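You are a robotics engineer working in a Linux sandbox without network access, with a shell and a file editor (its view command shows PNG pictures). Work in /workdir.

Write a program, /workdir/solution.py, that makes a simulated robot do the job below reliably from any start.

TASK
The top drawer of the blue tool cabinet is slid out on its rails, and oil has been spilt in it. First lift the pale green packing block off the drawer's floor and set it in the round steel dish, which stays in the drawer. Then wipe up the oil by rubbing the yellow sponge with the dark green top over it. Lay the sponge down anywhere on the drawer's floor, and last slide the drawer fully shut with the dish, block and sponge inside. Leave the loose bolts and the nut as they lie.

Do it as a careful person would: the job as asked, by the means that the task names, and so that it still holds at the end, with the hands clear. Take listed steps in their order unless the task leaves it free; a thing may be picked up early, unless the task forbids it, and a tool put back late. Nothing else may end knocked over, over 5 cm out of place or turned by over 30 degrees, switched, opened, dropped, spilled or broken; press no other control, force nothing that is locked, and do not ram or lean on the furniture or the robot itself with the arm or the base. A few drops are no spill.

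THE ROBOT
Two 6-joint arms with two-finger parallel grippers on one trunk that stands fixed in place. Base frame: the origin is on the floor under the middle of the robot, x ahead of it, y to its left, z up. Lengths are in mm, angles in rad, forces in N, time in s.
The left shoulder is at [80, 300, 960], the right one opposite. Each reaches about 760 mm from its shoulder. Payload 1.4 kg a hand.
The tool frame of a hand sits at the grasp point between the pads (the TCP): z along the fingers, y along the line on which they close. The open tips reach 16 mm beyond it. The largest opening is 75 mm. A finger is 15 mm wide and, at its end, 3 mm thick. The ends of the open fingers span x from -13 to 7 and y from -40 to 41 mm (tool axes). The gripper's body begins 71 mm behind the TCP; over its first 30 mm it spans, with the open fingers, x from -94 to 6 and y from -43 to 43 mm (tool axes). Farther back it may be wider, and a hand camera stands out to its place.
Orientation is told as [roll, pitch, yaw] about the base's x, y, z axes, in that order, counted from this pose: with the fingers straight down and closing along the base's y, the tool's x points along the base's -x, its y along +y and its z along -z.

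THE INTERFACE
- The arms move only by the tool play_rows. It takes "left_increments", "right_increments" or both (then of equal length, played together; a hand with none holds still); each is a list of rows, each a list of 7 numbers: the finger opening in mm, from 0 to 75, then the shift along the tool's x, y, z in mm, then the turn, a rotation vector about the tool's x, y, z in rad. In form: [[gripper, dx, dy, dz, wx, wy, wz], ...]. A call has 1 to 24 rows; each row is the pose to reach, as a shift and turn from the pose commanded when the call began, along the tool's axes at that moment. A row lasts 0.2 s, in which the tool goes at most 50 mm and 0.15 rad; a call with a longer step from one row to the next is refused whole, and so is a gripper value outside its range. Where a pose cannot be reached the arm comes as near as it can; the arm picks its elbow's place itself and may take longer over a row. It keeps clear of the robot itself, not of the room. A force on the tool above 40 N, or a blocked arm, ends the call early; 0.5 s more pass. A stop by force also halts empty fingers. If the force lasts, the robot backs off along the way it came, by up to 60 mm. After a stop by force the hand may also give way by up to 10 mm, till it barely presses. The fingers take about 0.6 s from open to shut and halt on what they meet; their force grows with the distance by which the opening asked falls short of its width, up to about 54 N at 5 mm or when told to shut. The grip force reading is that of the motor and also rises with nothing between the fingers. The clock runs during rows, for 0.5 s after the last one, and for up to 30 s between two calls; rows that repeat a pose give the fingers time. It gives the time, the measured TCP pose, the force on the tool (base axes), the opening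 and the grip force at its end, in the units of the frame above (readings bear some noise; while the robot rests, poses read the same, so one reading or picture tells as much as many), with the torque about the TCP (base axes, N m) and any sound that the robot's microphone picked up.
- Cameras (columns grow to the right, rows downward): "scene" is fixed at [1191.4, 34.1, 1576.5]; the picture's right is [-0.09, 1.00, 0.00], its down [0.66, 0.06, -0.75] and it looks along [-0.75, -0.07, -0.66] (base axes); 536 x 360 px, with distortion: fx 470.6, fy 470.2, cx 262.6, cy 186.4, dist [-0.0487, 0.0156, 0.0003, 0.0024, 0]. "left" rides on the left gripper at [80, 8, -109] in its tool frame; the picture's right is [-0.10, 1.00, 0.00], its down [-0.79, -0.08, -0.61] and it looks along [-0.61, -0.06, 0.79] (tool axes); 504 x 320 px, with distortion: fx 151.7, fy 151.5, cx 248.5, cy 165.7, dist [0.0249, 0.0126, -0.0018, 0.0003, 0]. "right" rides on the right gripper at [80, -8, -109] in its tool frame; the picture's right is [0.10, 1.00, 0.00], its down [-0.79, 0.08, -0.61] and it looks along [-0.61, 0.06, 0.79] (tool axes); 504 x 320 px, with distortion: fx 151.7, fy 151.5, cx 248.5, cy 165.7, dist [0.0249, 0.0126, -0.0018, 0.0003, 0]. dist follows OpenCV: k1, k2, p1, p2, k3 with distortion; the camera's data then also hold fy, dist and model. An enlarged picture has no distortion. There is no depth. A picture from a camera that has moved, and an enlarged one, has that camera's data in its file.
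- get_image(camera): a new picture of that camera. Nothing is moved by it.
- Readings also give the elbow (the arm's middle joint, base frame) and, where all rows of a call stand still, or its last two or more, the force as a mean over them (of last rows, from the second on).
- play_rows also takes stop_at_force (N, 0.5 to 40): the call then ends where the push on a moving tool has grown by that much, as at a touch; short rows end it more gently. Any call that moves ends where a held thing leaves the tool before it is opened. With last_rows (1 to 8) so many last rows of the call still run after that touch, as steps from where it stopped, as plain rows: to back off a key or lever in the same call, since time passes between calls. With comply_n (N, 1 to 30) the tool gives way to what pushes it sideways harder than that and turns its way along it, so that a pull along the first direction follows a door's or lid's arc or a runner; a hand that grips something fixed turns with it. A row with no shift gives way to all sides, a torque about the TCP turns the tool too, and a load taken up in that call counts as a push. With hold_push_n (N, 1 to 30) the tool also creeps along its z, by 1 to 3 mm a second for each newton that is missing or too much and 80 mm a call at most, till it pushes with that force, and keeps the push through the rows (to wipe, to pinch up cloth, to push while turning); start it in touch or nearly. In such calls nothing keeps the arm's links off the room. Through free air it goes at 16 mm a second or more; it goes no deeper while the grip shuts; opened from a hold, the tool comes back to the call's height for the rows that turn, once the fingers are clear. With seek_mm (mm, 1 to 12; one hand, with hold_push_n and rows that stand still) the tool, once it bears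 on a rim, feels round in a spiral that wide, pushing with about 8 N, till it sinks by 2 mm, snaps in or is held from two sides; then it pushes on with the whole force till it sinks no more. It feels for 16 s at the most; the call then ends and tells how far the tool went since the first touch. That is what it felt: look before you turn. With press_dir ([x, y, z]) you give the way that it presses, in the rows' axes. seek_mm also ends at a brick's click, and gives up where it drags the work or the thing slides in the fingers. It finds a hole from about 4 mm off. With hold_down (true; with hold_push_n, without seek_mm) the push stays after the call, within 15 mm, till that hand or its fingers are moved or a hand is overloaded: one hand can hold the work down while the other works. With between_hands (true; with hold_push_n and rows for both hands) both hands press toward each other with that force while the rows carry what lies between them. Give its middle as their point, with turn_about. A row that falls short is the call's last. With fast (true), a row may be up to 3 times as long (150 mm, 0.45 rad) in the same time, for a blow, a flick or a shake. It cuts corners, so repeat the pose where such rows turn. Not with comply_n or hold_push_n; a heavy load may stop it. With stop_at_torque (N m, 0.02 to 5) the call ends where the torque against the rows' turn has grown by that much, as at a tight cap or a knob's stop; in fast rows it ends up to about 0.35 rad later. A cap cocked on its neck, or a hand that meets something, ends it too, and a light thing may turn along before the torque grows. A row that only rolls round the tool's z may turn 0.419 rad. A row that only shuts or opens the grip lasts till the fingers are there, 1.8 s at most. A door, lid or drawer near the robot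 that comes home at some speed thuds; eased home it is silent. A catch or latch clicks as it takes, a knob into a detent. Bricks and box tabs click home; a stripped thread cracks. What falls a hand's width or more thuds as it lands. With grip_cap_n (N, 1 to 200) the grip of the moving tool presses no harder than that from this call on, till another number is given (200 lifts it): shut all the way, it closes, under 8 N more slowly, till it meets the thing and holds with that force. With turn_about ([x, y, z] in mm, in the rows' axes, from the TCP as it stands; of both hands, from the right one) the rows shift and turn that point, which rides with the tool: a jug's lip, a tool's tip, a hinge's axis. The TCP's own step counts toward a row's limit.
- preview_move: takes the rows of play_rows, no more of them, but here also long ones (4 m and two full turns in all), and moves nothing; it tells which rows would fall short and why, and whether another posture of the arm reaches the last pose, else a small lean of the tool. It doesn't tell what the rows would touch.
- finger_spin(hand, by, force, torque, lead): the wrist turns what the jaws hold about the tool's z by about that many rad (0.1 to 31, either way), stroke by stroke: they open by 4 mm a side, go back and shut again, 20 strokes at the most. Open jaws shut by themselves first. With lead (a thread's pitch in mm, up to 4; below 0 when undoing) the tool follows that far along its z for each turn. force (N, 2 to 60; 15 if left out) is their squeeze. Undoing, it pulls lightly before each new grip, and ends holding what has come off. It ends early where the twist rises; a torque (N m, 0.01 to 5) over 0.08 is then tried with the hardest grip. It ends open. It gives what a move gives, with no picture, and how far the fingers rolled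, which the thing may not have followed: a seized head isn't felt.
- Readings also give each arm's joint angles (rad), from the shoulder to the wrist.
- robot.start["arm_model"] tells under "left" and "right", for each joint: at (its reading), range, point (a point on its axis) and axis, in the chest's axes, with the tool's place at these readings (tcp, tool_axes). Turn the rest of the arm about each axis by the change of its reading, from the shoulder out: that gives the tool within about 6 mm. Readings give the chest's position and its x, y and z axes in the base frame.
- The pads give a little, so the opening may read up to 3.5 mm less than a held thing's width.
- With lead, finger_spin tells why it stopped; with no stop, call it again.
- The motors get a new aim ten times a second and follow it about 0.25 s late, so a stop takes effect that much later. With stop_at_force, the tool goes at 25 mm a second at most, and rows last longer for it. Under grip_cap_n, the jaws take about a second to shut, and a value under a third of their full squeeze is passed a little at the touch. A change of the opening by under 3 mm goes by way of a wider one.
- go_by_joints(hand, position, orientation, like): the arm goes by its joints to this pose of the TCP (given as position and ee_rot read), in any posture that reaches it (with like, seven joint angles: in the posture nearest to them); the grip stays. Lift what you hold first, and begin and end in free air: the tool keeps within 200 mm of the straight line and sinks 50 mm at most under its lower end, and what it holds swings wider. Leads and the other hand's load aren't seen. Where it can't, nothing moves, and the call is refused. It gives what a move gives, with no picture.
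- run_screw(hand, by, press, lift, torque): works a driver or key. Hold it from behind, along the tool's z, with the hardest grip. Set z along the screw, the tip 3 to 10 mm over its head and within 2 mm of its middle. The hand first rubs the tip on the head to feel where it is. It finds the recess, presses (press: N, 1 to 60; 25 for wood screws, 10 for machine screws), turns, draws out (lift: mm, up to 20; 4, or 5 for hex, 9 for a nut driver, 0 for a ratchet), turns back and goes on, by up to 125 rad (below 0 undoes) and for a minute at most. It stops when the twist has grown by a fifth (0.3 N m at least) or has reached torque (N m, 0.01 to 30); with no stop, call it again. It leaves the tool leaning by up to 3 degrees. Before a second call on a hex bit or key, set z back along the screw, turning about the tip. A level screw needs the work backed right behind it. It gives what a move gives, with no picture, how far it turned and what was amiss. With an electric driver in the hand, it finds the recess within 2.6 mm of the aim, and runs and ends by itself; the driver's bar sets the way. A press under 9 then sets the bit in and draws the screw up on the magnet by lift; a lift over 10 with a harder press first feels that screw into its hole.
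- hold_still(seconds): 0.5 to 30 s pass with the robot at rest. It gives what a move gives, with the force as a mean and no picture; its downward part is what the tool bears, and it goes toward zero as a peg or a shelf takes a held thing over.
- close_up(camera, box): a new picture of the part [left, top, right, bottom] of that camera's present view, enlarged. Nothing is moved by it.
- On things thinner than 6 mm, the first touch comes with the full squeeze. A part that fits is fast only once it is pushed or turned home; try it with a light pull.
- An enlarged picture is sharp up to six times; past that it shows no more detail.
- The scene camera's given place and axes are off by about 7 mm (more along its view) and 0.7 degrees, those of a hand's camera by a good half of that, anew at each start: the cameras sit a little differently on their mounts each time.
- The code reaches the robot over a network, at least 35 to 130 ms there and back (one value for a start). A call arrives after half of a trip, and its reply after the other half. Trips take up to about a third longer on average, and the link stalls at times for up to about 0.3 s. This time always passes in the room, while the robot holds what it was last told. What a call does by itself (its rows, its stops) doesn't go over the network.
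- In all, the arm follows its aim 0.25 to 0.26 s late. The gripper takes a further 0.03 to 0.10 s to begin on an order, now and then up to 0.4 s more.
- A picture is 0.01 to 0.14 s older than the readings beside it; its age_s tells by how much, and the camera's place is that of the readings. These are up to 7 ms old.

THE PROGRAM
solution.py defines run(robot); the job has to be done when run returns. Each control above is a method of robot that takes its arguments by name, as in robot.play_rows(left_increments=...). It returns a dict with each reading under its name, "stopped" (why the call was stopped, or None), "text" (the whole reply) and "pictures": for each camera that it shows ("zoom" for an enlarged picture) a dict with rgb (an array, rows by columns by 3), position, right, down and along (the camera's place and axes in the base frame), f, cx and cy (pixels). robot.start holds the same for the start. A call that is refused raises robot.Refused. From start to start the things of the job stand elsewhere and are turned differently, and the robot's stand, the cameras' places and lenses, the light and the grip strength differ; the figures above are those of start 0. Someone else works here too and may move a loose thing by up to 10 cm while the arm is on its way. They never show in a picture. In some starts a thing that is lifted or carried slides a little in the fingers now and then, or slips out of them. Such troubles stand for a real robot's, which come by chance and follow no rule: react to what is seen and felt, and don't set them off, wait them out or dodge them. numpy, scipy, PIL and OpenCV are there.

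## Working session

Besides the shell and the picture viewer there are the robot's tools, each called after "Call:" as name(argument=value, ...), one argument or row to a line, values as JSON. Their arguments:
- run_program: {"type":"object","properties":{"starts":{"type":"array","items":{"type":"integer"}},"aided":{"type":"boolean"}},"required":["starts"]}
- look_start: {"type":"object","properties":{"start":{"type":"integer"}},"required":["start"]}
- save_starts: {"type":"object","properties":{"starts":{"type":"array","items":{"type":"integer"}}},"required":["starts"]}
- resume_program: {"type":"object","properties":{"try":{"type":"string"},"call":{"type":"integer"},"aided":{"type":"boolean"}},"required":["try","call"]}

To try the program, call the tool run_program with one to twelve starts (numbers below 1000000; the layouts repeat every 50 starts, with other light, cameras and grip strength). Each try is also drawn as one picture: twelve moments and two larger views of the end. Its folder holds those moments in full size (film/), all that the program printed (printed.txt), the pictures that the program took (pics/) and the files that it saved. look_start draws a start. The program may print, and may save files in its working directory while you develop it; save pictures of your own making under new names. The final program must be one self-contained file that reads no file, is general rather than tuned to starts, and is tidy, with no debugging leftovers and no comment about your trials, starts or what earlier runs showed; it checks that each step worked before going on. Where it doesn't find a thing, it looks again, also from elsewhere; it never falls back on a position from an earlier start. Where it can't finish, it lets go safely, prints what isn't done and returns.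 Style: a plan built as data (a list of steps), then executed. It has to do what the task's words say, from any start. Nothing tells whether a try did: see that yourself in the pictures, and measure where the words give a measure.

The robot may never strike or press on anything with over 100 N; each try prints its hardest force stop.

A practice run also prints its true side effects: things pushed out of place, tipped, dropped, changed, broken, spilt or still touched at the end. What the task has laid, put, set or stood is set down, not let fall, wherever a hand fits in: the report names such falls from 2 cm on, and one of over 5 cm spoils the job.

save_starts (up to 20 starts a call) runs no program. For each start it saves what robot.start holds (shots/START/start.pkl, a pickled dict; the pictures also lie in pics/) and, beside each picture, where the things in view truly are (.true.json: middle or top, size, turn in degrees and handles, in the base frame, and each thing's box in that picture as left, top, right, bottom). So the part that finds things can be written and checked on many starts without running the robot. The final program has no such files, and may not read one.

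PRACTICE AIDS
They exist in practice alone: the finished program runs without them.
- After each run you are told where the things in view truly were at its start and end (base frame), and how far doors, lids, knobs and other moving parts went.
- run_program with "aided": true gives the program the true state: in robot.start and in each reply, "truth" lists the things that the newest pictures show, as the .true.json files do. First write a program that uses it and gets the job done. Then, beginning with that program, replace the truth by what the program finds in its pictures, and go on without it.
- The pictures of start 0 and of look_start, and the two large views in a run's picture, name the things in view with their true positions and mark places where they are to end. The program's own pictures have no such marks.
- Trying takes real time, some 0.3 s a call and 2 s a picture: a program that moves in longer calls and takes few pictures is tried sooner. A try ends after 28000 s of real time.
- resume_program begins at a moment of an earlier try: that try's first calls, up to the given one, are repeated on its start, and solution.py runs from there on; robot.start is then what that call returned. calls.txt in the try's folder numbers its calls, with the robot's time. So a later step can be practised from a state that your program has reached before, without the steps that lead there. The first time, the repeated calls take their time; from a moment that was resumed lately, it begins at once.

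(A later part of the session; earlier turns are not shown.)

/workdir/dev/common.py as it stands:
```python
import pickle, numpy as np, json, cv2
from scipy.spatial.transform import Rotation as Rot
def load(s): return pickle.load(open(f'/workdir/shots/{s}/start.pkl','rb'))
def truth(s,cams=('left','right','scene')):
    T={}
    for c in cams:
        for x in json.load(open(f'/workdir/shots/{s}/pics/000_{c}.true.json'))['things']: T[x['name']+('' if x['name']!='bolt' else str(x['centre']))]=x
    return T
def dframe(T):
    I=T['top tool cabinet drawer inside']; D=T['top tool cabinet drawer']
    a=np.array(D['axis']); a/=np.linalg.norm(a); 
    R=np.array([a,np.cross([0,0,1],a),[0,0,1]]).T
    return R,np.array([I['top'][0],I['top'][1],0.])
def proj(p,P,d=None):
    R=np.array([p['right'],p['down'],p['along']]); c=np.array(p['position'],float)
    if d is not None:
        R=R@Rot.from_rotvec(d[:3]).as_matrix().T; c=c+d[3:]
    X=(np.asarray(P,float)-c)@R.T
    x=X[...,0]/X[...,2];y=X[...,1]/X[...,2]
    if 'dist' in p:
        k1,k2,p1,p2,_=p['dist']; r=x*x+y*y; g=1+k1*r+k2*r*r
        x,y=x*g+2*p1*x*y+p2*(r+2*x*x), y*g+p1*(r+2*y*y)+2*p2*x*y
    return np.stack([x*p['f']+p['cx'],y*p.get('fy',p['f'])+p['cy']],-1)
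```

```bash
cd /workdir; cat dev/job.py dev/trace.py dev/lib.py dev/ed.py
```

```text
class Site:
    """What the cameras have shown of the drawer and of the things in it."""

    def __init__(self, robot, hands):
        self.robot, self.hands = robot, hands
        self.drawer, self.correction, self.view = None, (np.zeros(3), np.zeros(3)), None
        self.things, self.dish, self.in_scene = {}, None, set()
        self.floor, self.spill, self.oil = None, None, None

    def obstacles(self, without=None):
        posts = [] if self.floor is None else self.floor.posts(self.drawer)
        for name, thing in self.things.items():
            length, width, height = SIZES[name]
            if name != without:
                ends = thing.world(np.outer([-0.5, 0.5], [length - width + 5, 0, 0]))
                posts += [(x, y, 0.6 * width, height) for x, y, _ in ends]
        return Obstacles(self.drawer, self.dish, posts)

    def scene_view(self):
        view = View(self.robot.get_image(camera="scene")["pictures"]["scene"])
        for hand in self.hands:
            view.cover(hand.outline(), 10)
        return view

    def find_drawer(self):
        found = find_drawer(self.scene_view())
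        if found is not None:
            self.drawer, *self.correction = found
        return found is not None

    def look(self):
        """Take in the drawer and whatever the scene camera shows in it."""
        self.view = self.scene_view().corrected(*self.correction)
        slid = find_slide(self.view, self.drawer)
        if abs(slid - self.drawer.slid) > 4:
            self.drawer.slid = slid
        self.in_scene = {name for name in ("dish", *SIZES) if self.sight(name, self.view)}

    def sight(self, name, view, tcp=None):
        found = find_dish(view, self.drawer) if name == "dish" else find_thing(view, self.drawer, name, tcp)
        if found is None:
            return False
        if name == "dish":
            self.dish = found
        elif self.dish is not None and np.linalg.norm(found.centre - self.dish) < DISH_RADIUS:
            self.things[name] = find_thing(view, self.drawer, name, tcp, DISH_BASE) or found
        else:
            self.things[name] = found
        return True

    def surveys(self, spots):
        """Views from a hand's camera above each of these spots in turn."""
        for spot in spots:
            hand, pos, rot, ease = plan_survey(self.hands, self.obstacles(), spot)
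            if ease > 25:
                hand.opening = OPEN
                hand.go(self.obstacles(), pos, rot, margin=35, within=15)
                view, tcp = hand.view(), hand.pos
                hand.park(self.obstacles())
                yield view, tcp

    def floor_spots(self):
        return self.drawer.world([[80 - self.drawer.slid / 2, v, FLOOR] for v in (0, -190, 190)])

    def locate(self, name):
        """Make sure of a thing's place, from above if the scene camera doesn't show it."""
        if name not in self.in_scene and not any(self.sight(name, *seen) for seen in self.surveys(self.floor_spots())):
            raise Setback(f"the {name} is not to be seen")

    def map_floor(self, view):
        rim = about_z(np.arange(16) * np.pi / 8)[:, :, 0] * DISH_RADIUS + self.dish
        solids = [np.vstack([rim, rim + DISH_HEIGHT * UP])]
        solids += [thing.world(corners(SIZES[name] * [-0.5, -0.5, 0], SIZES[name] * [0.5, 0.5, 1])) for name, thing in self.things.items()]
        view.cover([np.c_[points, np.zeros(len(points))] for points in solids], 9)
        return FloorMap(view, self.drawer)

    def find_oil(self):
        """Find the spill or, once it is known, what is left of it."""
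        spots = self.floor_spots() if self.spill is None else [self.floor.points(self.spill, self.drawer).mean(0)]
        for view, _ in itertools.chain([(self.view, None)], self.surveys(spots)):
            floor = self.map_floor(view)
            spill = floor.spill() if self.spill is None else self.spill
            if spill is not None and (floor.shown[spill].mean() > 0.9 or floor.traces(spill).sum() > 50):
                floor.sort_out(spill)
                self.floor, self.spill, self.oil = floor, spill, floor.points(floor.traces(spill), self.drawer)
                return
        raise Setback("the oil's place is not to be seen")


class Job:
    def __init__(self, robot):
        self.hands = [Hand(robot, side) for side in ("left", "right")]
        self.site = Site(robot, self.hands)
        self.hand, self.hold, self.pose = None, None, None
        self.ready, self.wiped, self.pushed_home = False, False, False

    def stand_back(self):
        """Set down what is held, take the hands away and look."""
        for hand in self.hands:
            if hand.load is not None:
                if hand.width > 4:
                    hand.touch_down()
                self.release()
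        if self.site.drawer is not None:
            for hand in self.hands:
                hand.park(self.site.obstacles())
        if self.ready:
            self.site.look()

    def get_ready(self):
        if not self.site.find_drawer():
            for hand in self.hands:
                hand.line(np.minimum(hand.pos + 80 * UP, [np.inf, np.inf, 1100]))
            raise Setback("the drawer is not to be seen")
        for hand in self.hands:
            hand.park(self.site.obstacles())
            hand.calibrate(self.site.obstacles())
        self.ready = self.site.find_drawer()

    def is_ready(self):
        return self.ready

    def resight(self, name, tolerance):
        """Look at a thing with the hand's camera, and tie the hand's readings to where it shows."""
        hand, known = self.hand, self.site.things[name]
        seen = find_thing(hand.view(), self.site.drawer, name, hand.pos)
        if seen is None:
            raise Setback(f"the hand's camera doesn't show the {name}")
        if seen.axes[:, 0] @ known.axes[:, 0] < 0:
            seen.axes = about_z(np.pi) @ seen.axes
        change = seen.centre - known.centre
        if np.linalg.norm(change) > tolerance or seen.axes[:, 0] @ known.axes[:, 0] < np.cos(0.35):
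            raise Setback(f"the {name} is no longer where it was")
        hand.register(change - seen.rise * UP)
        known.axes = seen.axes
        return np.linalg.norm(change)

    def reach(self, name, hand, hold, ease):
        """Bring the open fingers just above a thing, guided by the hand's camera."""
        if ease < SAFE:
            raise Setback(f"no hand has room to take the {name}")
        self.hand, self.hold, hand.opening = hand, hold, hold.opening
        thing, height = self.site.things[name], SIZES[name][2]
        pos, rot = hold.at(thing.centre, thing.axes)
        hand.go(self.site.obstacles(), hand.standoff(self.site.obstacles(name), pos, rot, height + 35), rot)
        self.resight(name, 32)
        pos, rot = hold.at(thing.centre, thing.axes)
        hand.go(self.site.obstacles(name), pos + (height + 22) * UP, rot, margin=10)
        for _ in range(3):
            pos, rot = hold.at(thing.centre, thing.axes)
            hand.settle(pos + (height + 10) * UP, rot)
            if self.resight(name, 15) < 2.5:
                break
        return hold.at(thing.centre, thing.axes)

    def close_on(self, name, force, least):
        hand, thing = self.hand, self.site.things[name]
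        hand.load = self.hold.load(SIZES[name])
        hand.grip(0.0, force)
        if hand.width < least:
            raise Setback(f"the fingers missed the {name}")

    def release(self):
        self.hand.load = None
        self.hand.grip(self.hold.opening)

    def pick_block(self):
        self.site.locate("dish")
        pos, rot = self.reach("block", *plan_block_hold(self.hands, self.site))
        self.hand.line(pos + 6 * UP, rot, step=5)
        self.hand.touch_down()
        if self.hand.pos[2] > pos[2] + 9:
            raise Setback("the fingers didn't reach the floor beside the block")
        self.hand.register((self.hand.pos[2] - pos[2] + 1) * UP)
        self.close_on("block", 30, 20)
        self.hand.rise(45)

    def place_block(self):
        hand, site = self.hand, self.site
        for tolerance in (0, 4, 4, 8):
            pos, rot, ease = plan_block_place(hand, self.hold, site)
            if ease < SAFE:
                raise Setback("the hand has no room in the dish")
            hand.go(site.obstacles("block"), pos + (DISH_HEIGHT - DISH_BASE + 16) * UP, rot, margin=14)
            dish = find_dish(hand.view(), site.drawer, site.dish)
            if dish is None:
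                dish = find_dish(site.scene_view().corrected(*site.correction), site.drawer, site.dish)
            if dish is None:
                raise Setback("the dish is not to be seen")
            change = dish - site.dish
            if np.linalg.norm(change) < 15:
                break
            site.dish = dish
        hand.settle(pos + change + (DISH_HEIGHT - DISH_BASE + 10) * UP, rot, 3)
        hand.line(pos + change + 8 * UP, rot, step=6)
        hand.touch_down()
        self.hold.opening = min(hand.width + 14, OPEN)
        self.release()

    def block_in_dish(self):
        self.site.locate("dish")
        self.site.locate("block")
        return np.linalg.norm(self.site.things["block"].centre - self.site.dish) < DISH_FLOOR - 20

    def lay_sponge(self, suits):
        hand = self.hand
        axes = hand.rot @ self.hold.axes.T
        here = (hand.pos - axes @ self.hold.offset) * [1, 1, 0] + FLOOR * UP, about_z(np.arctan2(axes[1, 0], axes[0, 0]))
        pos, rot, ease = plan_lay(hand, self.hold, self.site, here, suits)
        if ease < SAFE:
            raise Setback("there is no free place for the sponge")
        hand.go(self.site.obstacles("sponge"), pos + 14 * UP, rot, margin=12)
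        hand.line(pos + 4 * UP, rot, step=5)
        hand.touch_down()
        self.release()

    def free_sponge(self):
        """Take the sponge by a corner and bring it out to where a hand can take it properly."""
        obstacles = self.site.obstacles("sponge")

        def graspable(centres, axes, x):
            holds = [Hold.over(np.c_[np.full(len(x), yaw), x[:, 3], 0 * x[:, 3]], np.zeros((len(x), 2)), OPEN, 7) for yaw in (0, np.pi)]
            return np.max([np.min([comfort(hand, obstacles, *hold.at(centres, about_z(slip) @ axes), OPEN) for slip in (-0.3, 0.3)], 0)
                           for hand in self.hands for hold in holds], 0)

        pos, rot = self.reach("sponge", *plan_pinch(self.hands, self.site))
        self.hand.line(pos + 2 * UP, rot, step=5)
        self.hand.touch_down()
        self.close_on("sponge", 8, 4)
        self.hand.rise(16)
        self.lay_sponge(graspable)

    def pick_sponge(self):
        for _ in range(3):
            hand, hold, ease = plan_sponge_hold(self.hands, self.site)
            if ease > SAFE + 2:
                break
            self.free_sponge()
            self.stand_back()
            self.site.locate("sponge")
        pos, rot = self.reach("sponge", hand, hold, ease)
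        hand.line(pos, rot, step=5)
        hand.settle(pos, rot, 2)
        self.close_on("sponge", 10, 8)
        hand.rise(20)

    def wipe(self):
        hand, obstacles = self.hand, self.site.obstacles("sponge")
        axes, ease = plan_wipe(hand, self.hold, self.site)
        if ease < SAFE:
            raise Setback("the hand has no room over the oil")
        lanes, rot = self.hold.at(wipe_spots(self.site), axes)
        hand.go(obstacles, lanes[0, 0] + 16 * UP, rot, margin=12, within=6)
        hand.line(lanes[0, 0] + 3 * UP, rot, step=5)
        hand.touch_down()
        stroke = np.r_[np.linspace(0, 1, 8), np.linspace(1, 0, 8)[1:]][:, None]
        path = np.vstack([start + stroke * (end - start) for start, end in lanes])
        hand.play(np.c_[path[:, :2], np.full(len(path), hand.pos[2])], rot, push=3)
        self.wiped = True
        hand.rise(20)

    def put_sponge_aside(self):
        spill, eye = self.site.floor.points(self.site.spill, self.site.drawer), self.site.view.position
        middle = spill.mean(0)
        reach = np.linalg.norm(spill - middle, axis=1).max()
        shadow = (middle - eye) * SIZES["sponge"][2] / (eye - middle)[2] * [1, 1, 0]

        def clear_of_spill(centres, axes, _):
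            beyond = [np.abs(apply(np.swapaxes(axes, 1, 2), middle - centres - k * shadow)) - SIZES["sponge"] / 2 for k in (0, 1)]
            return 0.5 * np.minimum(np.linalg.norm(np.maximum(beyond, 0), axis=-1).min(0) - reach - 15, 0)

        self.lay_sponge(clear_of_spill)

    def oil_gone(self):
        self.site.locate("sponge")
        self.site.find_oil()
        return self.wiped and len(self.site.oil) < 25

    def push_drawer(self):
        drawer, out = self.site.drawer, self.site.drawer.axes[:, 0]
        hand, pos, rot, ease = plan_push(self.hands, self.site)
        if ease < SAFE:
            raise Setback("no hand can follow the drawer in")
        hand.opening = 0.0
        hand.go(self.site.obstacles(), pos + 45 * out, rot, within=3)
        home = pos - (TRAVEL - drawer.slid) * out
        hand.line(pos - 15 * out, rot, step=5)
        while (hand.pos - home) @ out > 70:
            hand.line(home + max((hand.pos - home) @ out - 120, 55) * out, rot, step=9)
        for _ in range(14):
            before = (hand.pos - home) @ out
            hand.line(home + (before - 10) * out, rot, step=3)
            self.pushed_home = before - (hand.pos - home) @ out < 4 and before < 25
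            if self.pushed_home:
                break
        hand.line(hand.pos + 60 * out, rot)

    def drawer_shut(self):
        return self.pushed_home and self.site.drawer.slid > TRAVEL - 25


Step = collections.namedtuple("Step", "aim actions done tries")

PLAN = [
    Step("find the open drawer", [Job.get_ready], Job.is_ready, 3),
    Step("set the packing block in the dish", [Job.pick_block, Job.place_block], Job.block_in_dish, 6),
    Step("wipe up the oil and lay the sponge down", [Job.pick_sponge, Job.wipe, Job.put_sponge_aside], Job.oil_gone, 6),
    Step("slide the drawer shut", [Job.push_drawer], Job.drawer_shut, 3),
]


def carry_out(job, step, troubles):
    """Work at a step until a look shows it done; the hands are empty and clear at each look."""
    for tries_left in range(step.tries, -1, -1):
        try:
            job.stand_back()
            if step.done(job):
                return True
            for action in step.actions if tries_left else []:
                action(job)
        except troubles as trouble:
            print(f"Trying to {step.aim}: {trouble}")
    return False


def run(robot):
    job = Job(robot)
    for index, step in enumerate(PLAN):
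        if not carry_out(job, step, (Setback, robot.Refused)):
            print("Not done: " + "; ".join(left.aim for left in PLAN[index:]))
            return
    print("The job is done.")


import pickle, time, traceback
_log = open('log.txt', 'w'); _views = []; _G = {}
def L(*a): print(f"[{_G.get('t',0):.0f}]", *a, file=_log, flush=True)
def R(x, n=0): return np.round(np.asarray(x, float), n).tolist() if n else np.round(np.asarray(x, float)).astype(int).tolist()
def loc(p):
    d = _G['job'].site.drawer
    return R(d.local(p) - [0, 0, FLOOR]) if d is not None else R(p)
def wrap(owner, name, after):
    f = getattr(owner, name) if not isinstance(owner, dict) else owner[name]
    def g(*a, **k):
        t = time.process_time(); r = f(*a, **k); after(r, time.process_time() - t, *a, **k); return r
    owner.__setitem__(name, g) if isinstance(owner, dict) else setattr(owner, name, g)
def ang(rot):
    z = rot[:, 2]; return f"tilt {np.degrees(np.arccos(-z[2])):.0f} roll {np.degrees(np.arcsin(rot[2,1])):.0f}"
wrap(Job, '__init__', lambda r, t, s, *a: _G.update(job=s))
_play = Hand.play
_moves = []
def _p(s, P, Rr=None, push=None, **k):
    P = np.atleast_2d(P); err = None; before = (s.pos + s.shift, s.rot)
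    try: _play(s, P, Rr, push, **k)
    except Setback as e: err = e
    snd = [l for l in s.text.split('\n') if 'heard' in l]
    L('   play', s.side[0], len(P), 'push' if push else '', k or '', loc(s.pos), 'err', R((s.pos - P[-1]) @ (_G['job'].site.drawer.axes if _G['job'].site.drawer else np.eye(3))), 'w', s.width, 'F', R(s.force), *snd, err or '')
    _moves.append(dict(side=s.side, before=before, P=P + s.shift, R=Rr, after=(s.pos + s.shift, s.rot), push=push, force=s.force, err=bool(err), text=s.text))
    if err: raise err
Hand.play = _p
wrap(Hand, 'note', lambda r, t, s, rep: (_G.update(t=rep.get('t', 0)), _G.update(text=rep.get('text'))))
wrap(Hand, 'register', lambda r, t, s, c: L(' register', s.side, R(c, 1), R(s.shift, 1)))
wrap(Hand, 'calibrate', lambda r, t, s, o: L(' mount', s.side, R(s.mount, 1)))
def _keep(v, tag, **k):
    j = _G['job']; _views.append(dict(tag=tag, t=_G['t'], rgb=v.rgb, f=v.f, centre=v.centre, axes=v.axes, position=v.position, covered=v.covered.copy(), corr=j.site.correction,
        drawer=j.site.drawer and (*j.site.drawer.origin[:2], j.site.drawer.heading, j.site.drawer.slid), dish=j.site.dish, spill=j.site.spill, things={n: (t.centre, t.axes) for n, t in j.site.things.items()}, **k)); L(' view', len(_views) - 1, tag)
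wrap(Hand, 'view', lambda v, t, s: _keep(v, s.side, pos=s.pos, rot=s.rot, width=s.width))
wrap(Site, 'scene_view', lambda v, t, s: _keep(v, 'scene'))
G = globals()
def _yaw(a): return round((np.degrees(np.arctan2(a[1, 0], a[0, 0]) - _G['job'].site.drawer.heading) + 90) % 180 - 90)
wrap(G, 'find_thing', lambda r, t, v, d, n, *a, **k: L(' find', n, r and (loc(r.centre), _yaw(r.axes), R(np.degrees(r.lean[:2])), R(r.rise, 1), R(r.shown, 2))))
wrap(G, 'find_dish', lambda r, t, *a, **k: L(' find dish', None if r is None else loc(r)))
wrap(G, 'find_slide', lambda r, t, *a: L(' slid', r))
for _n in ('plan_block_hold', 'plan_sponge_hold', 'plan_pinch'):
    wrap(G, _n, lambda r, t, *a, _n=_n, **k: L(_n, f'{t:.1f}s', r[0].side, R(r[1].offset), ang(r[1].axes), 'skew', round(np.degrees(np.arcsin(abs(r[1].axes[0, 1])))), r[1].opening, 'ease', round(r[2], 1)))
for _n in ('plan_block_place', 'plan_lay', 'plan_push', 'plan_survey'):
    wrap(G, _n, lambda r, t, *a, _n=_n, **k: L(_n, f'{t:.1f}s', loc(r[-3]), ang(r[-2]), 'ease', round(r[-1], 1)))
wrap(G, 'plan_wipe', lambda r, t, *a: L('plan_wipe', _yaw(r[0]), 'ease', round(r[1], 1)))
wrap(Site, 'find_oil', lambda r, t, s: L(' oil', len(s.oil), len(s.oil) and (R(s.drawer.local(s.oil).min(0)[:2]), R(s.drawer.local(s.oil).max(0)[:2])), [loc(np.r_[p[:2], FLOOR])[:2] + [round(p[2])] for p in s.floor.posts(s.drawer)]))
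_run, _print = run, print
def print(*a, **k):
    _print(*a, **k)
    if 'file' not in k: L('PRINT', *a)
def run(robot):
    try: _run(robot)
    finally: pickle.dump(_views, open('views.pkl', 'wb')); pickle.dump(_moves, open('moves.pkl', 'wb'))
from common import *
import time,sys,types,os
np.set_printoptions(suppress=True,linewidth=200)
rad=np.radians;deg=np.degrees
exec(''.join(open(f'/workdir/dev/{n}.py').read() for n in os.environ.get('MODS','kin geo see arm plan job').split()))
def setup(s):
    S=load(s);T=truth(s);R,o=dframe(T); job=Job(types.SimpleNamespace(start=S)); site=job.site
    site.drawer=Drawer(o[0],o[1],np.arctan2(R[1,0],R[0,0])); site.dish=np.array(T['steel parts dish']['centre'])*[1,1,0]+[0,0,795]
    sp=T['sponge'];C=np.array(sp['corners']);e=max([C[1]-C[0],C[2]-C[1]],key=lambda x:np.linalg.norm(x[:2])); b=T['packing block']
    site.things={'block':Sighting([*b['centre'][:2],rad(b['yaw']),0,0,0],1),'sponge':Sighting([*sp['centre'][:2],np.arctan2(e[1],e[0]),0,0,0],1)}
    site.oil=site.drawer.world([[u,v,FLOOR] for u in(48,124) for v in(-45,52)])
    return job,site,job.hands
def lyaw(site,a): return round((deg(np.arctan2(a[1,0],a[0,0])-site.drawer.heading)+90)%180-90)
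def views(run):
    o=pickle.load(open(f'/workdir/runs/{run}/views.pkl','rb'))
    for e in o:
        v=View(dict(rgb=e['rgb'],f=e['f'],cx=e['centre'][0],cy=e['centre'][1],right=e['axes'][0],down=e['axes'][1],along=e['axes'][2],position=e['position'])); v.covered=e['covered'].copy()
        e['view']=v.corrected(*e['corr']) if e['tag']=='scene' else v
        if e['drawer']: e['d']=Drawer(*e['drawer'][:3]); e['d'].slid=e['drawer'][3]
    return o
def sub(f,*pairs):
    s=open(f'/workdir/dev/{f}.py').read()
    for a,b in zip(pairs[::2],pairs[1::2]):
        assert s.count(a)==1,(f,s.count(a),a); s=s.replace(a,b)
    open(f'/workdir/dev/{f}.py','w').write(s)
def between(f,a,b,new):
    s=open(f'/workdir/dev/{f}.py').read(); i=s.index(a); j=s.index(b,i+1) if b else len(s)
    open(f'/workdir/dev/{f}.py','w').write(s[:i]+new+s[j:])
```

View /workdir/start0/pics/000_scene.png

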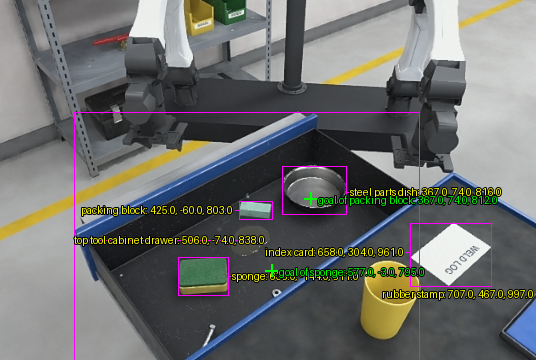

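```bash
cd /workdir; ls runs | tail -40 | tr '\n' ' '; cat dev/f6.py dev/vv.py dev/common.py dev/e10.py; ls shots | wc -l; cat shots/1/pics/000_scene.true.json | head -c 2500
```

```text
006_start37 006_start41 006_start9 007_start15 008_start12 008_start17 008_start18 008_start21 008_start26 008_start4 009_start1 009_start18 009_start4 009_start9 010_start1 010_start18 010_start33 010_start7 011_start2 012_start2 013_start1 013_start18 013_start31 013_start41 013_start9 014_start1 014_start18 015_start18 015_start41 016_start1 016_start18 017_start15 018_start12 018_start17 018_start24 018_start4 019_start21 019_start33 020_start21 020_start33 from lib import *
for s in range(int(sys.argv[1]),50,2):
    job,site,H=setup(s); b=site.things['block']; ob=site.obstacles('block'); out=f"{s:2d} {site.drawer.local(b.centre)[:2].round().astype(int)} {lyaw(site,b.axes):3d}"
    def holds(x): return Hold.over(x[:,:3],x[:,3:4]*[1,0],54.,1)
    def pick(h,x):
        e=comfort(h,ob,*holds(x).at(b.centre,b.axes),54.); return e-(skew(x[:,0])/10)**2-strain(x[:,1:4],[.7,.03,14]),e
    def both(h,x):
        m,e=pick(h,x); p=comfort(h,ob,*holds(x).at(*in_dish(site.dish,b,x[:,4:])),48.,45); return m-e+np.minimum(e,p)+.2*(e+p)-strain(x[:,4:],DISH_SCALES),np.minimum(e,p)
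    for f,span in((pick,np.array([1.05,.04,24])),(both,np.array([1.05,.04,24,*DISH_RANGE]))):
        h,x,e=best_of(H,f,[-np.pi/2,*-span],[1.5*np.pi,*span]); out+=f" | {h.side[0]} e{e:4.0f} sk{skew(x[0,0]):3.0f} p{deg(x[0,1]):4.0f} a{x[0,3]:4.0f}"
    print(out,flush=True)
import pickle,sys,cv2,numpy as np,glob
ims=[]
for a in sys.argv[1:]:
    run,sel=a.split(':'); o=pickle.load(open(glob.glob(f'/workdir/runs/{run}/views.pkl')[0],'rb'))
    for i in ([int(i) for i in sel.split(',')] if sel else range(len(o))):
        e=o[i]; im=e['rgb'][:,:,::-1]
        if e['tag']!='scene': im=im[20:260,72:432]
        im=cv2.resize(im,(480,320)); cv2.putText(im,f"{run} {i} {e['tag']} t{e['t']:.0f}",(4,16),0,.5,(0,0,255),2); ims.append(im)
while len(ims)%3: ims.append(ims[0]*0)
cv2.imwrite('/workdir/dev/v.png',np.vstack([np.hstack(ims[i:i+3]) for i in range(0,len(ims),3)]))
import pickle, numpy as np, json, cv2
from scipy.spatial.transform import Rotation as Rot
def load(s): return pickle.load(open(f'/workdir/shots/{s}/start.pkl','rb'))
def truth(s,cams=('left','right','scene')):
    T={}
    for c in cams:
        for x in json.load(open(f'/workdir/shots/{s}/pics/000_{c}.true.json'))['things']: T[x['name']+('' if x['name']!='bolt' else str(x['centre']))]=x
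    return T
def dframe(T):
    I=T['top tool cabinet drawer inside']; D=T['top tool cabinet drawer']
    a=np.array(D['axis']); a/=np.linalg.norm(a); 
    R=np.array([a,np.cross([0,0,1],a),[0,0,1]]).T
    return R,np.array([I['top'][0],I['top'][1],0.])
def proj(p,P,d=None):
    R=np.array([p['right'],p['down'],p['along']]); c=np.array(p['position'],float)
    if d is not None:
        R=R@Rot.from_rotvec(d[:3]).as_matrix().T; c=c+d[3:]
    X=(np.asarray(P,float)-c)@R.T
    x=X[...,0]/X[...,2];y=X[...,1]/X[...,2]
    if 'dist' in p:
        k1,k2,p1,p2,_=p['dist']; r=x*x+y*y; g=1+k1*r+k2*r*r
        x,y=x*g+2*p1*x*y+p2*(r+2*x*x), y*g+p1*(r+2*y*y)+2*p2*x*y
    return np.stack([x*p['f']+p['cx'],y*p.get('fy',p['f'])+p['cy']],-1)


def run(robot):
    job = Job(robot); job.get_ready(); site = job.site; site.look(); rad = np.radians
    def T():
        t = {t['name']: t for t in robot.get_image(camera=hand.side)['truth']}.get('packing block'); return t and (t['centre'][2] - 803, t['tilt'])
    hand = None; zs = []
    for rep in range(4):
        try:
            hand, hold, e = plan_block_hold(job.hands, site); pos, rot = job.reach('block', hand, hold, e); b = site.things['block']
            hand.line(pos + 6 * UP, rot, step=5); hand.touch_down(); hand.grip(0., 8); print('first', ang(rot), hand.width); hand.rise(22); print(hand.width)
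            c = site.drawer.world([20, -85, FLOOR]); A = about_z(np.linspace(-3.14, 3.14, 90)) @ b.axes; ob = site.obstacles('block')
            hs = [[Hold.over(np.array([[yaw, np.radians(p), 0]]), np.zeros((1, 2)), 56., 1).first() for yaw in (0, np.pi) for p in (q, -q)] for q in (0, 30, 45)]
            sc = np.min([np.max([comfort(hand, ob, *h.at(c, A), 56.) for h in H], 0) for H in hs] + [comfort(hand, ob, *hold.at(c, A), 56.)], 0); A = A[sc.argmax()]; print('spot', sc.max())
            p, r = hold.at(c, A); hand.go(ob, p + 20 * UP, r, margin=15); hand.line(p + 5 * UP, r, step=5); hand.touch_down(); hand.grip(56.); hand.park(site.obstacles()); site.look(); break
        except Setback as e: print(str(e)[:70]); hand.grip(56.); hand.park(site.obstacles()); site.look()
    for k, (pitch, roll, force, mode) in enumerate(TRIALS):
      for rep in range(3):
        try:
            b = site.things['block']; best = None
            for h in job.hands:
                for yaw in (0, np.pi):
                    for sp in (1, -1):
                        hold = Hold.over(np.array([[yaw, sp * rad(pitch), rad(roll)]]), np.zeros((1, 2)), 56., 1)
                        e = comfort(h, site.obstacles('block'), *hold.at(b.centre, b.axes), 56.)[0] + (3 if h is hand else 0)
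                        if best is None or e > best[0]: best = (e, h, hold.first())
            e, h, hold = best
            if e < 2: print(k, 'infeasible', round(e)); break
            if hand is not None and h is not hand: hand.park(site.obstacles())
            hand = h; pos, rot = job.reach('block', h, hold, 10)
            h.line(pos + 6 * UP, rot, step=5); h.touch_down(); z0 = h.pos[2]; p0 = h.pos
            h.opening = 0.
            if mode == 'push': h.play([h.pos] * 8, push=10, grip_cap_n=force)
            else: h.grip(0., force)
            w = [h.width]; msg = ''
            try:
                h.rise(22); w.append(h.width); t = T()
                if k in (0, 1): zs.append(robot.close_up(camera=h.side, box=[190, 110, 310, 200])['pictures']['zoom']['rgb'])
                p = h.pos; h.play(p + np.outer(np.sin(np.arange(1, 17) * np.pi / 4), [14, 14, 0])); w.append(h.width); msg = f'{t} {T()}'
                h.line(p0 + 4 * UP, step=5); h.touch_down()
            except Setback: msg = 'LOST'
            print(k, pitch, roll, force, mode, h.side, w, msg)
            h.grip(56.); h.rise(45)
            if msg == 'LOST': h.park(site.obstacles()); site.look()
            else:
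                s = find_thing(h.view(), site.drawer, 'block', h.pos)
                if s: site.things['block'] = s
            break
        except Setback as e:
            print(k, str(e)[:60]); hand.grip(56.); hand.park(site.obstacles()); site.look()
    pickle.dump(zs, open('zs.pkl', 'wb')); pickle.dump(_views, open('views.pkl', 'wb'))
TRIALS = [(0, 0, 8, ''), (0, 0, 200, ''), (0, 0, 30, ''), (30, 0, 8, ''), (30, 0, 200, ''), (30, 0, 15, ''), (0, 10, 8, ''), (0, 10, 200, ''), (45, 0, 8, ''), (45, 0, 200, ''), (30, 0, 200, 'push'), (30, 0, 4, '')]
50
{"time_s": 0.0, "things": [{"name": "packing block", "centre": [444.0, 24.0, 803.0], "size": [72.0, 40.0, 16.0], "yaw": 109.0, "tilt": 0, "foot_top_z": [795.0, 811.0], "box": [233, 196, 258, 223]}, {"name": "steel parts dish", "centre": [377.0, 185.0, 816.0], "size": [150.0, 146.0, 42.0], "yaw": -98.0, "tilt": 0, "foot_top_z": [795.0, 837.0], "box": [235, 134, 293, 178]}, {"name": "sponge", "centre": [606.0, -186.0, 811.0], "corners": [[643.0, -146.0, 823.0], [585.0, -136.0, 824.0], [564.0, -232.0, 824.0], [628.0, -235.0, 799.0]], "top_z": 827.0, "box": [220, 279, 271, 334]}, {"name": "top tool cabinet drawer inside", "top": [577.0, 68.0, 795.0], "size": [600.0, 402.0], "yaw": -45.0}, {"name": "top tool cabinet drawer", "centre": [506.0, -3.0, 838.0], "handles": [[398.0, -111.0, 912.0]], "moves": "slides", "axis": [-0.71, -0.71, 0.0], "now": 375.0, "shut_open": [0.0, 375.0], "box": [182, 106, 441, 375]}, {"name": "bolt", "centre": [568.0, 185.0, 803.0], "size": [58.0, 20.0, 17.0], "yaw": -41.0, "tilt": 0, "foot_top_z": [795.0, 812.0], "box": [320, 182, 332, 203]}, {"name": "nut", "centre": [656.0, 78.0, 799.0], "size": [19.0, 16.0, 8.0], "yaw": -25.0, "tilt": 0, "foot_top_z": [795.0, 803.0], "box": [331, 234, 340, 242]},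 {"name": "index card", "centre": [658.0, 375.0, 961.0], "size": [127.0, 76.0, 2.0], "yaw": -45.0, "tilt": 0, "foot_top_z": [960.0, 962.0], "box": [383, 99, 434, 134]}, {"name": "second tool cabinet drawer", "centre": [771.0, 262.0, 687.0], "handles": [[663.0, 154.0, 761.0]], "moves": "slides", "axis": [-0.71, -0.71, 0.0], "now": 0.0, "shut_open": [0.0, 375.0], "box": [388, 340, 422, 376]}, {"name": "plastic cup", "centre": [806.0, 240.0, 1010.0], "size": [74.0, 72.0, 100.0], "yaw": -45.0, "tilt": 0, "foot_top_z": [960.0, 1060.0], "box": [433, 122, 483, 182]}]}
```

```bash
cd /workdir/runs; for r in 017_start15 018_start4 018_start12 018_start17 018_start24; do echo == $r; grep -B1 "find block\|find sponge" $r/log.txt | grep -A1 "view .* \(left\|right\)" | grep find | head -14 | cut -c1-90; done; echo; grep -n -A14 "plan_wipe" 018_start12/log.txt | head -50 | cut -c1-200;  grep -n -A14 "plan_wipe" 018_start24/log.txt | head -20| cut -c1-200
```

```text
== 017_start15
[31]  find block ([142, -57, 0], -81, [3, 1], np.float64(-1.4), np.float64(0.96))
[34]  find block ([138, -49, 0], -81, [1, 0], np.float64(1.3), np.float64(1.0))
[37]  find block ([132, -53, 0], -81, [1, -1], np.float64(-1.5), np.float64(1.0))
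[66]  find block ([158, -126, 0], -79, [-1, 2], np.float64(0.0), np.float64(1.0))
[80]  find block ([152, -130, 0], -80, [0, 4], np.float64(-5.4), np.float64(1.0))
[82]  find block ([144, -118, 0], -79, [-2, 5], np.float64(3.1), np.float64(1.0))
[84]  find block ([144, -122, 0], -79, [-3, 5], np.float64(0.4), np.float64(1.0))
[121]  find sponge ([77, 137, 0], -81, [1, 0], np.float64(-2.9), np.float64(1.0))
[123]  find sponge ([78, 138, 0], -80, [1, 0], np.float64(3.0), np.float64(1.0))
[170]  find sponge ([51, 15, 0], -62, [0, -1], np.float64(-0.8), np.float64(1.0))
[175]  find sponge ([52, 18, 0], -62, [0, 0], np.float64(1.9), np.float64(1.0))
[256]  find sponge ([54, 18, 0], -57, [0, 0], np.float64(-0.9), np.float64(1.0))
[259]  find sponge ([53, 13, 0], -56, [1, -1], np.float64(-0.3), np.float64(1.0))
[261]  find sponge ([54, 17, 0], -57, [0, 0], np.float64(0.0), np.float64(1.0))
== 018_start4
[36]  find block ([142, -66, 0], 47, [1, 2], -1.9, 1.0)
[39]  find block ([146, -64, 0], 47, [0, 1], 1.4, 1.0)
[70]  find block ([147, -66, 0], 33, [1, 1], -3.9, 1.0)
[75]  find block ([148, -64, 0], 34, [1, 2], 2.5, 1.0)
[109]  find block ([111, 1, 0], 27, [2, 0], 1.5, 1.0)
[126]  find block None
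[144]  find block None
[162]  find block None
== 018_start12
[36]  find block ([147, -56, 0], -33, [1, 0], -2.6, 0.82)
[43]  find block ([148, -47, 0], -33, [0, 1], 1.3, 1.0)
[45]  find block ([144, -24, 0], -35, [0, 0], 2.6, 0.98)
[61]  find block ([136, 52, 0], -36, [2, 0], -2.0, 1.0)
[75]  find block ([138, 48, 0], -36, [2, 0], 0.9, 1.0)
[107]  find block ([122, 46, 0], -67, [3, 4], 6.4, 1.0)
[111]  find block ([116, 44, 0], -67, [3, 2], 3.8, 1.0)
[144]  find block ([81, -31, 0], -81, [3, 0], 9.7, 1.0)
[147]  find block ([84, -30, 0], -81, [1, 2], -1.2, 1.0)
[190]  find sponge ([35, 241, 0], -68, [-3, 4], -0.9, 1.0)
[200]  find sponge None
[216]  find sponge ([37, 242, 0], -68, [-4, 4], 0.3, 1.0)
[224]  find sponge ([38, 244, 0], -67, [-4, 3], 2.0, 1.0)
[292]  find sponge ([-1, 20, 0], 46, [-3, -3], -3.5, 1.0)
== 018_start17
[33]  find block ([147, -64, 0], -75, [3, 0], -12.7, 1.0)
[37]  find block ([153, -52, 0], -75, [0, 2], -1.1, 1.0)
[38]  find block ([149, -53, 0], -74, [-1, 3], -0.9, 1.0)
[83]  find block ([138, -73, 0], 24, [1, 1], -19.9, 0.98)
[86]  find block ([140, -88, 0], 24, [1, 0], -1.1, 1.0)
[132]  find sponge ([41, 205, 0], 73, [2, 0], -1.3, 1.0)
[139]  find sponge ([37, 222, 0], 75, [2, 0], 3.8, 0.98)
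[144]  find sponge ([52, 209, 0], 75, [2, 0], 0.0, 0.93)
[148]  find sponge ([39, 213, 0], 76, [3, 0], 2.1, 0.96)
== 018_start24
[33]  find block ([149, -72, 0], 81, [1, 2], -2.7, 1.0)
[38]  find block ([159, -62, 0], 80, [1, 2], 2.5, 1.0)
[40]  find block ([156, -62, 0], 80, [2, 2], 0.5, 1.0)
[75]  find block ([132, -78, 0], 77, [-2, 0], 0.9, 1.0)
[80]  find block ([141, -65, 0], 76, [-3, 2], 2.4, 1.0)
[126]  find sponge ([77, 135, 0], -19, [-1, 0], -2.1, 0.96)
[137]  find sponge ([89, 131, 0], -19, [-1, -3], 10.1, 0.98)
[139]  find sponge ([79, 137, 0], -19, [-1, 1], -7.1, 0.91)
[144]  find sponge ([78, 133, 0], -19, [-1, 1], -1.1, 0.87)
[191]  find sponge ([30, 15, 0], -1, [-1, 0], -9.0, 1.0)
[200]  find sponge ([26, 27, 0], -1, [-1, 0], 2.6, 1.0)

222:[235] plan_wipe 61 ease 13.4
223-[241]    play r 34   [13, 93, 24] err [-34, 143, -16] w 42.9 F [-8, -6, 8] 
224-[249]    play r 36   [49, -57, 33] err [2, -8, -6] w 42.9 F [-12, -10, 3] 
225-[250]    play r 3   [51, -56, 35] err [4, -6, -5] w 42.9 F [-7, -7, 2] 
226-[251]    play r 2   [51, -53, 34] err [4, -4, -6] w 42.9 F [9, 6, 0] 
227-[252]    play r 2   [50, -50, 35] err [3, 0, -5] w 42.9 F [8, 6, 1] 
228-[254]    play r 2   [49, -50, 33] err [2, 0, 6] w 42.9 F [2, 2, 3] 
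229-[256]    play r 7 push  [48, -51, 29] err [-1, -1, -3] w 42.9 F [4, 2, 4] 
230-[265]    play r 60 push  [40, 15, 30] err [-47, 64, 1] w 42.9 F [4, 1, 1] the right arm stopped: stopped in row 20 (right hand): the force on the tool passed its limit at 40 N (the readings are fr
231-[265] PRINT Trying to wipe up the oil and lay the sponge down: the right arm stopped: stopped in row 20 (right hand): the force on the tool passed its limit at 40 N (the readings are from after th
232-[267]    play r 7 push  [37, 13, 29] err [-3, -2, -1] w 42.9 F [-1, -1, 4] 
233-[269]    play r 6  {'grip_cap_n': 200} [37, 14, 27] err [-1, 1, -3] w 74.9 F [0, -1, 5] 
234-[272]    play r 8   [47, 19, 39] err [10, 5, -38] w 74.9 F [0, 0, -2] 
235-[273]    play r 6   [37, 14, 76] err [1, -1, -1] w 74.9 F [-1, -1, -1] 
236-[280]    play r 26   [333, 449, 240] err [-4, -1, 3] w 74.9 F [3, 1, 3] 
--
261:[305] plan_wipe 53 ease -145.8
262-[305] PRINT Trying to wipe up the oil and lay the sponge down: the hand has no room over the oil
263-[307]    play r 7 push  [1, 38, 42] err [-3, -3, -4] w 44.9 F [8, 5, 0] 
264-[309]    play r 6  {'grip_cap_n': 200} [1, 38, 42] err [0, 0, -1] w 74.9 F [0, 0, 0] 
265-[311]    play r 8   [2, 40, 75] err [1, 1, -16] w 74.9 F [3, 1, -2] 
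266-[312]    play r 3   [1, 39, 92] err [0, 0, 0] w 74.9 F [-4, -2, -3] 
267-[319]    play r 27   [335, 464, 240] err [-2, -1, 5] w 74.9 F [2, 0, 2] 
268-[319]  view 29 scene
269-[319]  slid 17.0
270-[319]  find dish [77, -215, 0]
271-[319]  find block ([79, -229, 0], -88, [0, 0], 0.0, 1.0)
272-[319]  find block ([76, -218, 0], -89, [0, 0], 0.0, 1.0)
273-[319]  find sponge ([-5, 29, 0], 51, [0, 0], 0.0, 1.0)
274-[319]  oil 110 ([44, -80], [62, 82]) [[-85, -104, 36], [-60, -70, 16], [-80, 44, 11], [-76, 209, 29]]
275-[319] plan_sponge_hold 3.0s right [-15, 0, 27] tilt 48 roll -5 skew 0 75.0 ease 15.0
--
303:[353] plan_wipe 57 ease 5.7
304-[356]    play r 11   [47, -60, 64] err [-7, -3, 22] w 44.2 F [-7, -6, 1] 
305-[357]    play r 5   [55, -55, 33] err [2, 2, -10] w 44.2 F [0, 0, 0] 
306-[358]    play r 1   [53, -58, 30] err [-1, 0, 0] w 44.6 F [10, 8, -1] 
307-[360]    play r 7 push  [49, -62, 27] err [-3, -4, -3] w 44.6 F [5, 4, 2] 
308-[363]    play r 45 push  [40, 41, 27] err [-30, 99, 0] w 44.6 F [3, 1, 1] the right arm stopped: stopped in row 12 (right hand): the force on the tool passed its limit at 40 N (the readings are fr
309-[363] PRINT Trying to wipe up the oil and lay the sponge down: the right arm stopped: stopped in row 12 (right hand): the force on the tool passed its limit at 40 N (the readings are from after th
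310-[365]    play r 7 push  [37, 39, 26] err [-3, -2, -1] w 44.6 F [0, 0, 4] 
311-[367]    play r 6  {'grip_cap_n': 200} [31, 43, 28] err [-6, 4, 2] w 74.9 F [-1, -3, 4] 
312-[369]    play r 8   [41, 45, 40] err [10, 2, -38] w 74.9 F [0, 0, -4] 
313-[371]    play r 6   [34, 42, 78] err [3, -1, -1] w 74.9 F [-2, -1, -2] 
314-[378]    play r 26   [337, 465, 237] err [-3, 1, 2] w 74.9 F [0, 0, -1] 
315-[378]  view 33 scene
316-[378]  slid 18.0
317-[378]  find dish [74, -214, 0]
184:[208] plan_wipe -75 ease 7.4
185-[212]    play r 15   [58, -43, 40] err [-1, 2, -1] w 43.3 F [8, 5, -1] 
186-[213]    play r 3   [60, -46, 28] err [1, 0, 0] w 43.3 F [-1, -1, -1] 
187-[215]    play r 7 push  [57, -44, 21] err [-2, 1, -6] w 43.3 F [4, 3, 2] 
188-[217]    play r 7 push  [57, -44, 20] err [-1, 0, -2] w 43.7 F [4, 3, 5] 
189-[234]    play r 75 push  [88, -16, 14] err [-25, 29, -6] w 43.7 F [8, 1, 6] 
190-[235]    play r 3   [96, -26, 17] err [7, -10, -17] w 43.7 F [3, -1, 2] 
191-[236]    play r 4   [96, -26, 21] err [8, -10, -13] w 43.3 F [1, -1, 0] 
192-[238]    play r 3   [95, -23, 25] err [7, -7, -9] w 43.3 F [3, 2, -3] 
193-[238] plan_lay 0.7s [14, -76, 25] tilt 28 roll -0 ease 15.0
194-[241]    play r 10   [14, -73, 50] err [-1, 3, 11] w 43.3 F [-6, -4, 1] 
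195-[242]    play r 3   [14, -77, 40] err [0, -1, 1] w 43.3 F [-2, -2, 0] 
196-[243]    play r 3   [14, -76, 26] err [0, 0, -3] w 43.3 F [11, 10, 2] 
197-[245]    play r 7 push  [13, -77, 21] err [-2, -1, -5] w 43.7 F [6, 5, 4] 
198-[248]    play r 6  {'grip_cap_n': 200} [14, -76, 23] err [1, 1, 3] w 74.9 F [-1, 0, 0] 
```

```bash
cd /workdir; python dev/vv.py 018_start4:5,6,14 018_start24:5,6,7 018_start12:5,6,22; grep -c view runs/018_start4/log.txt
```

```text
20
```

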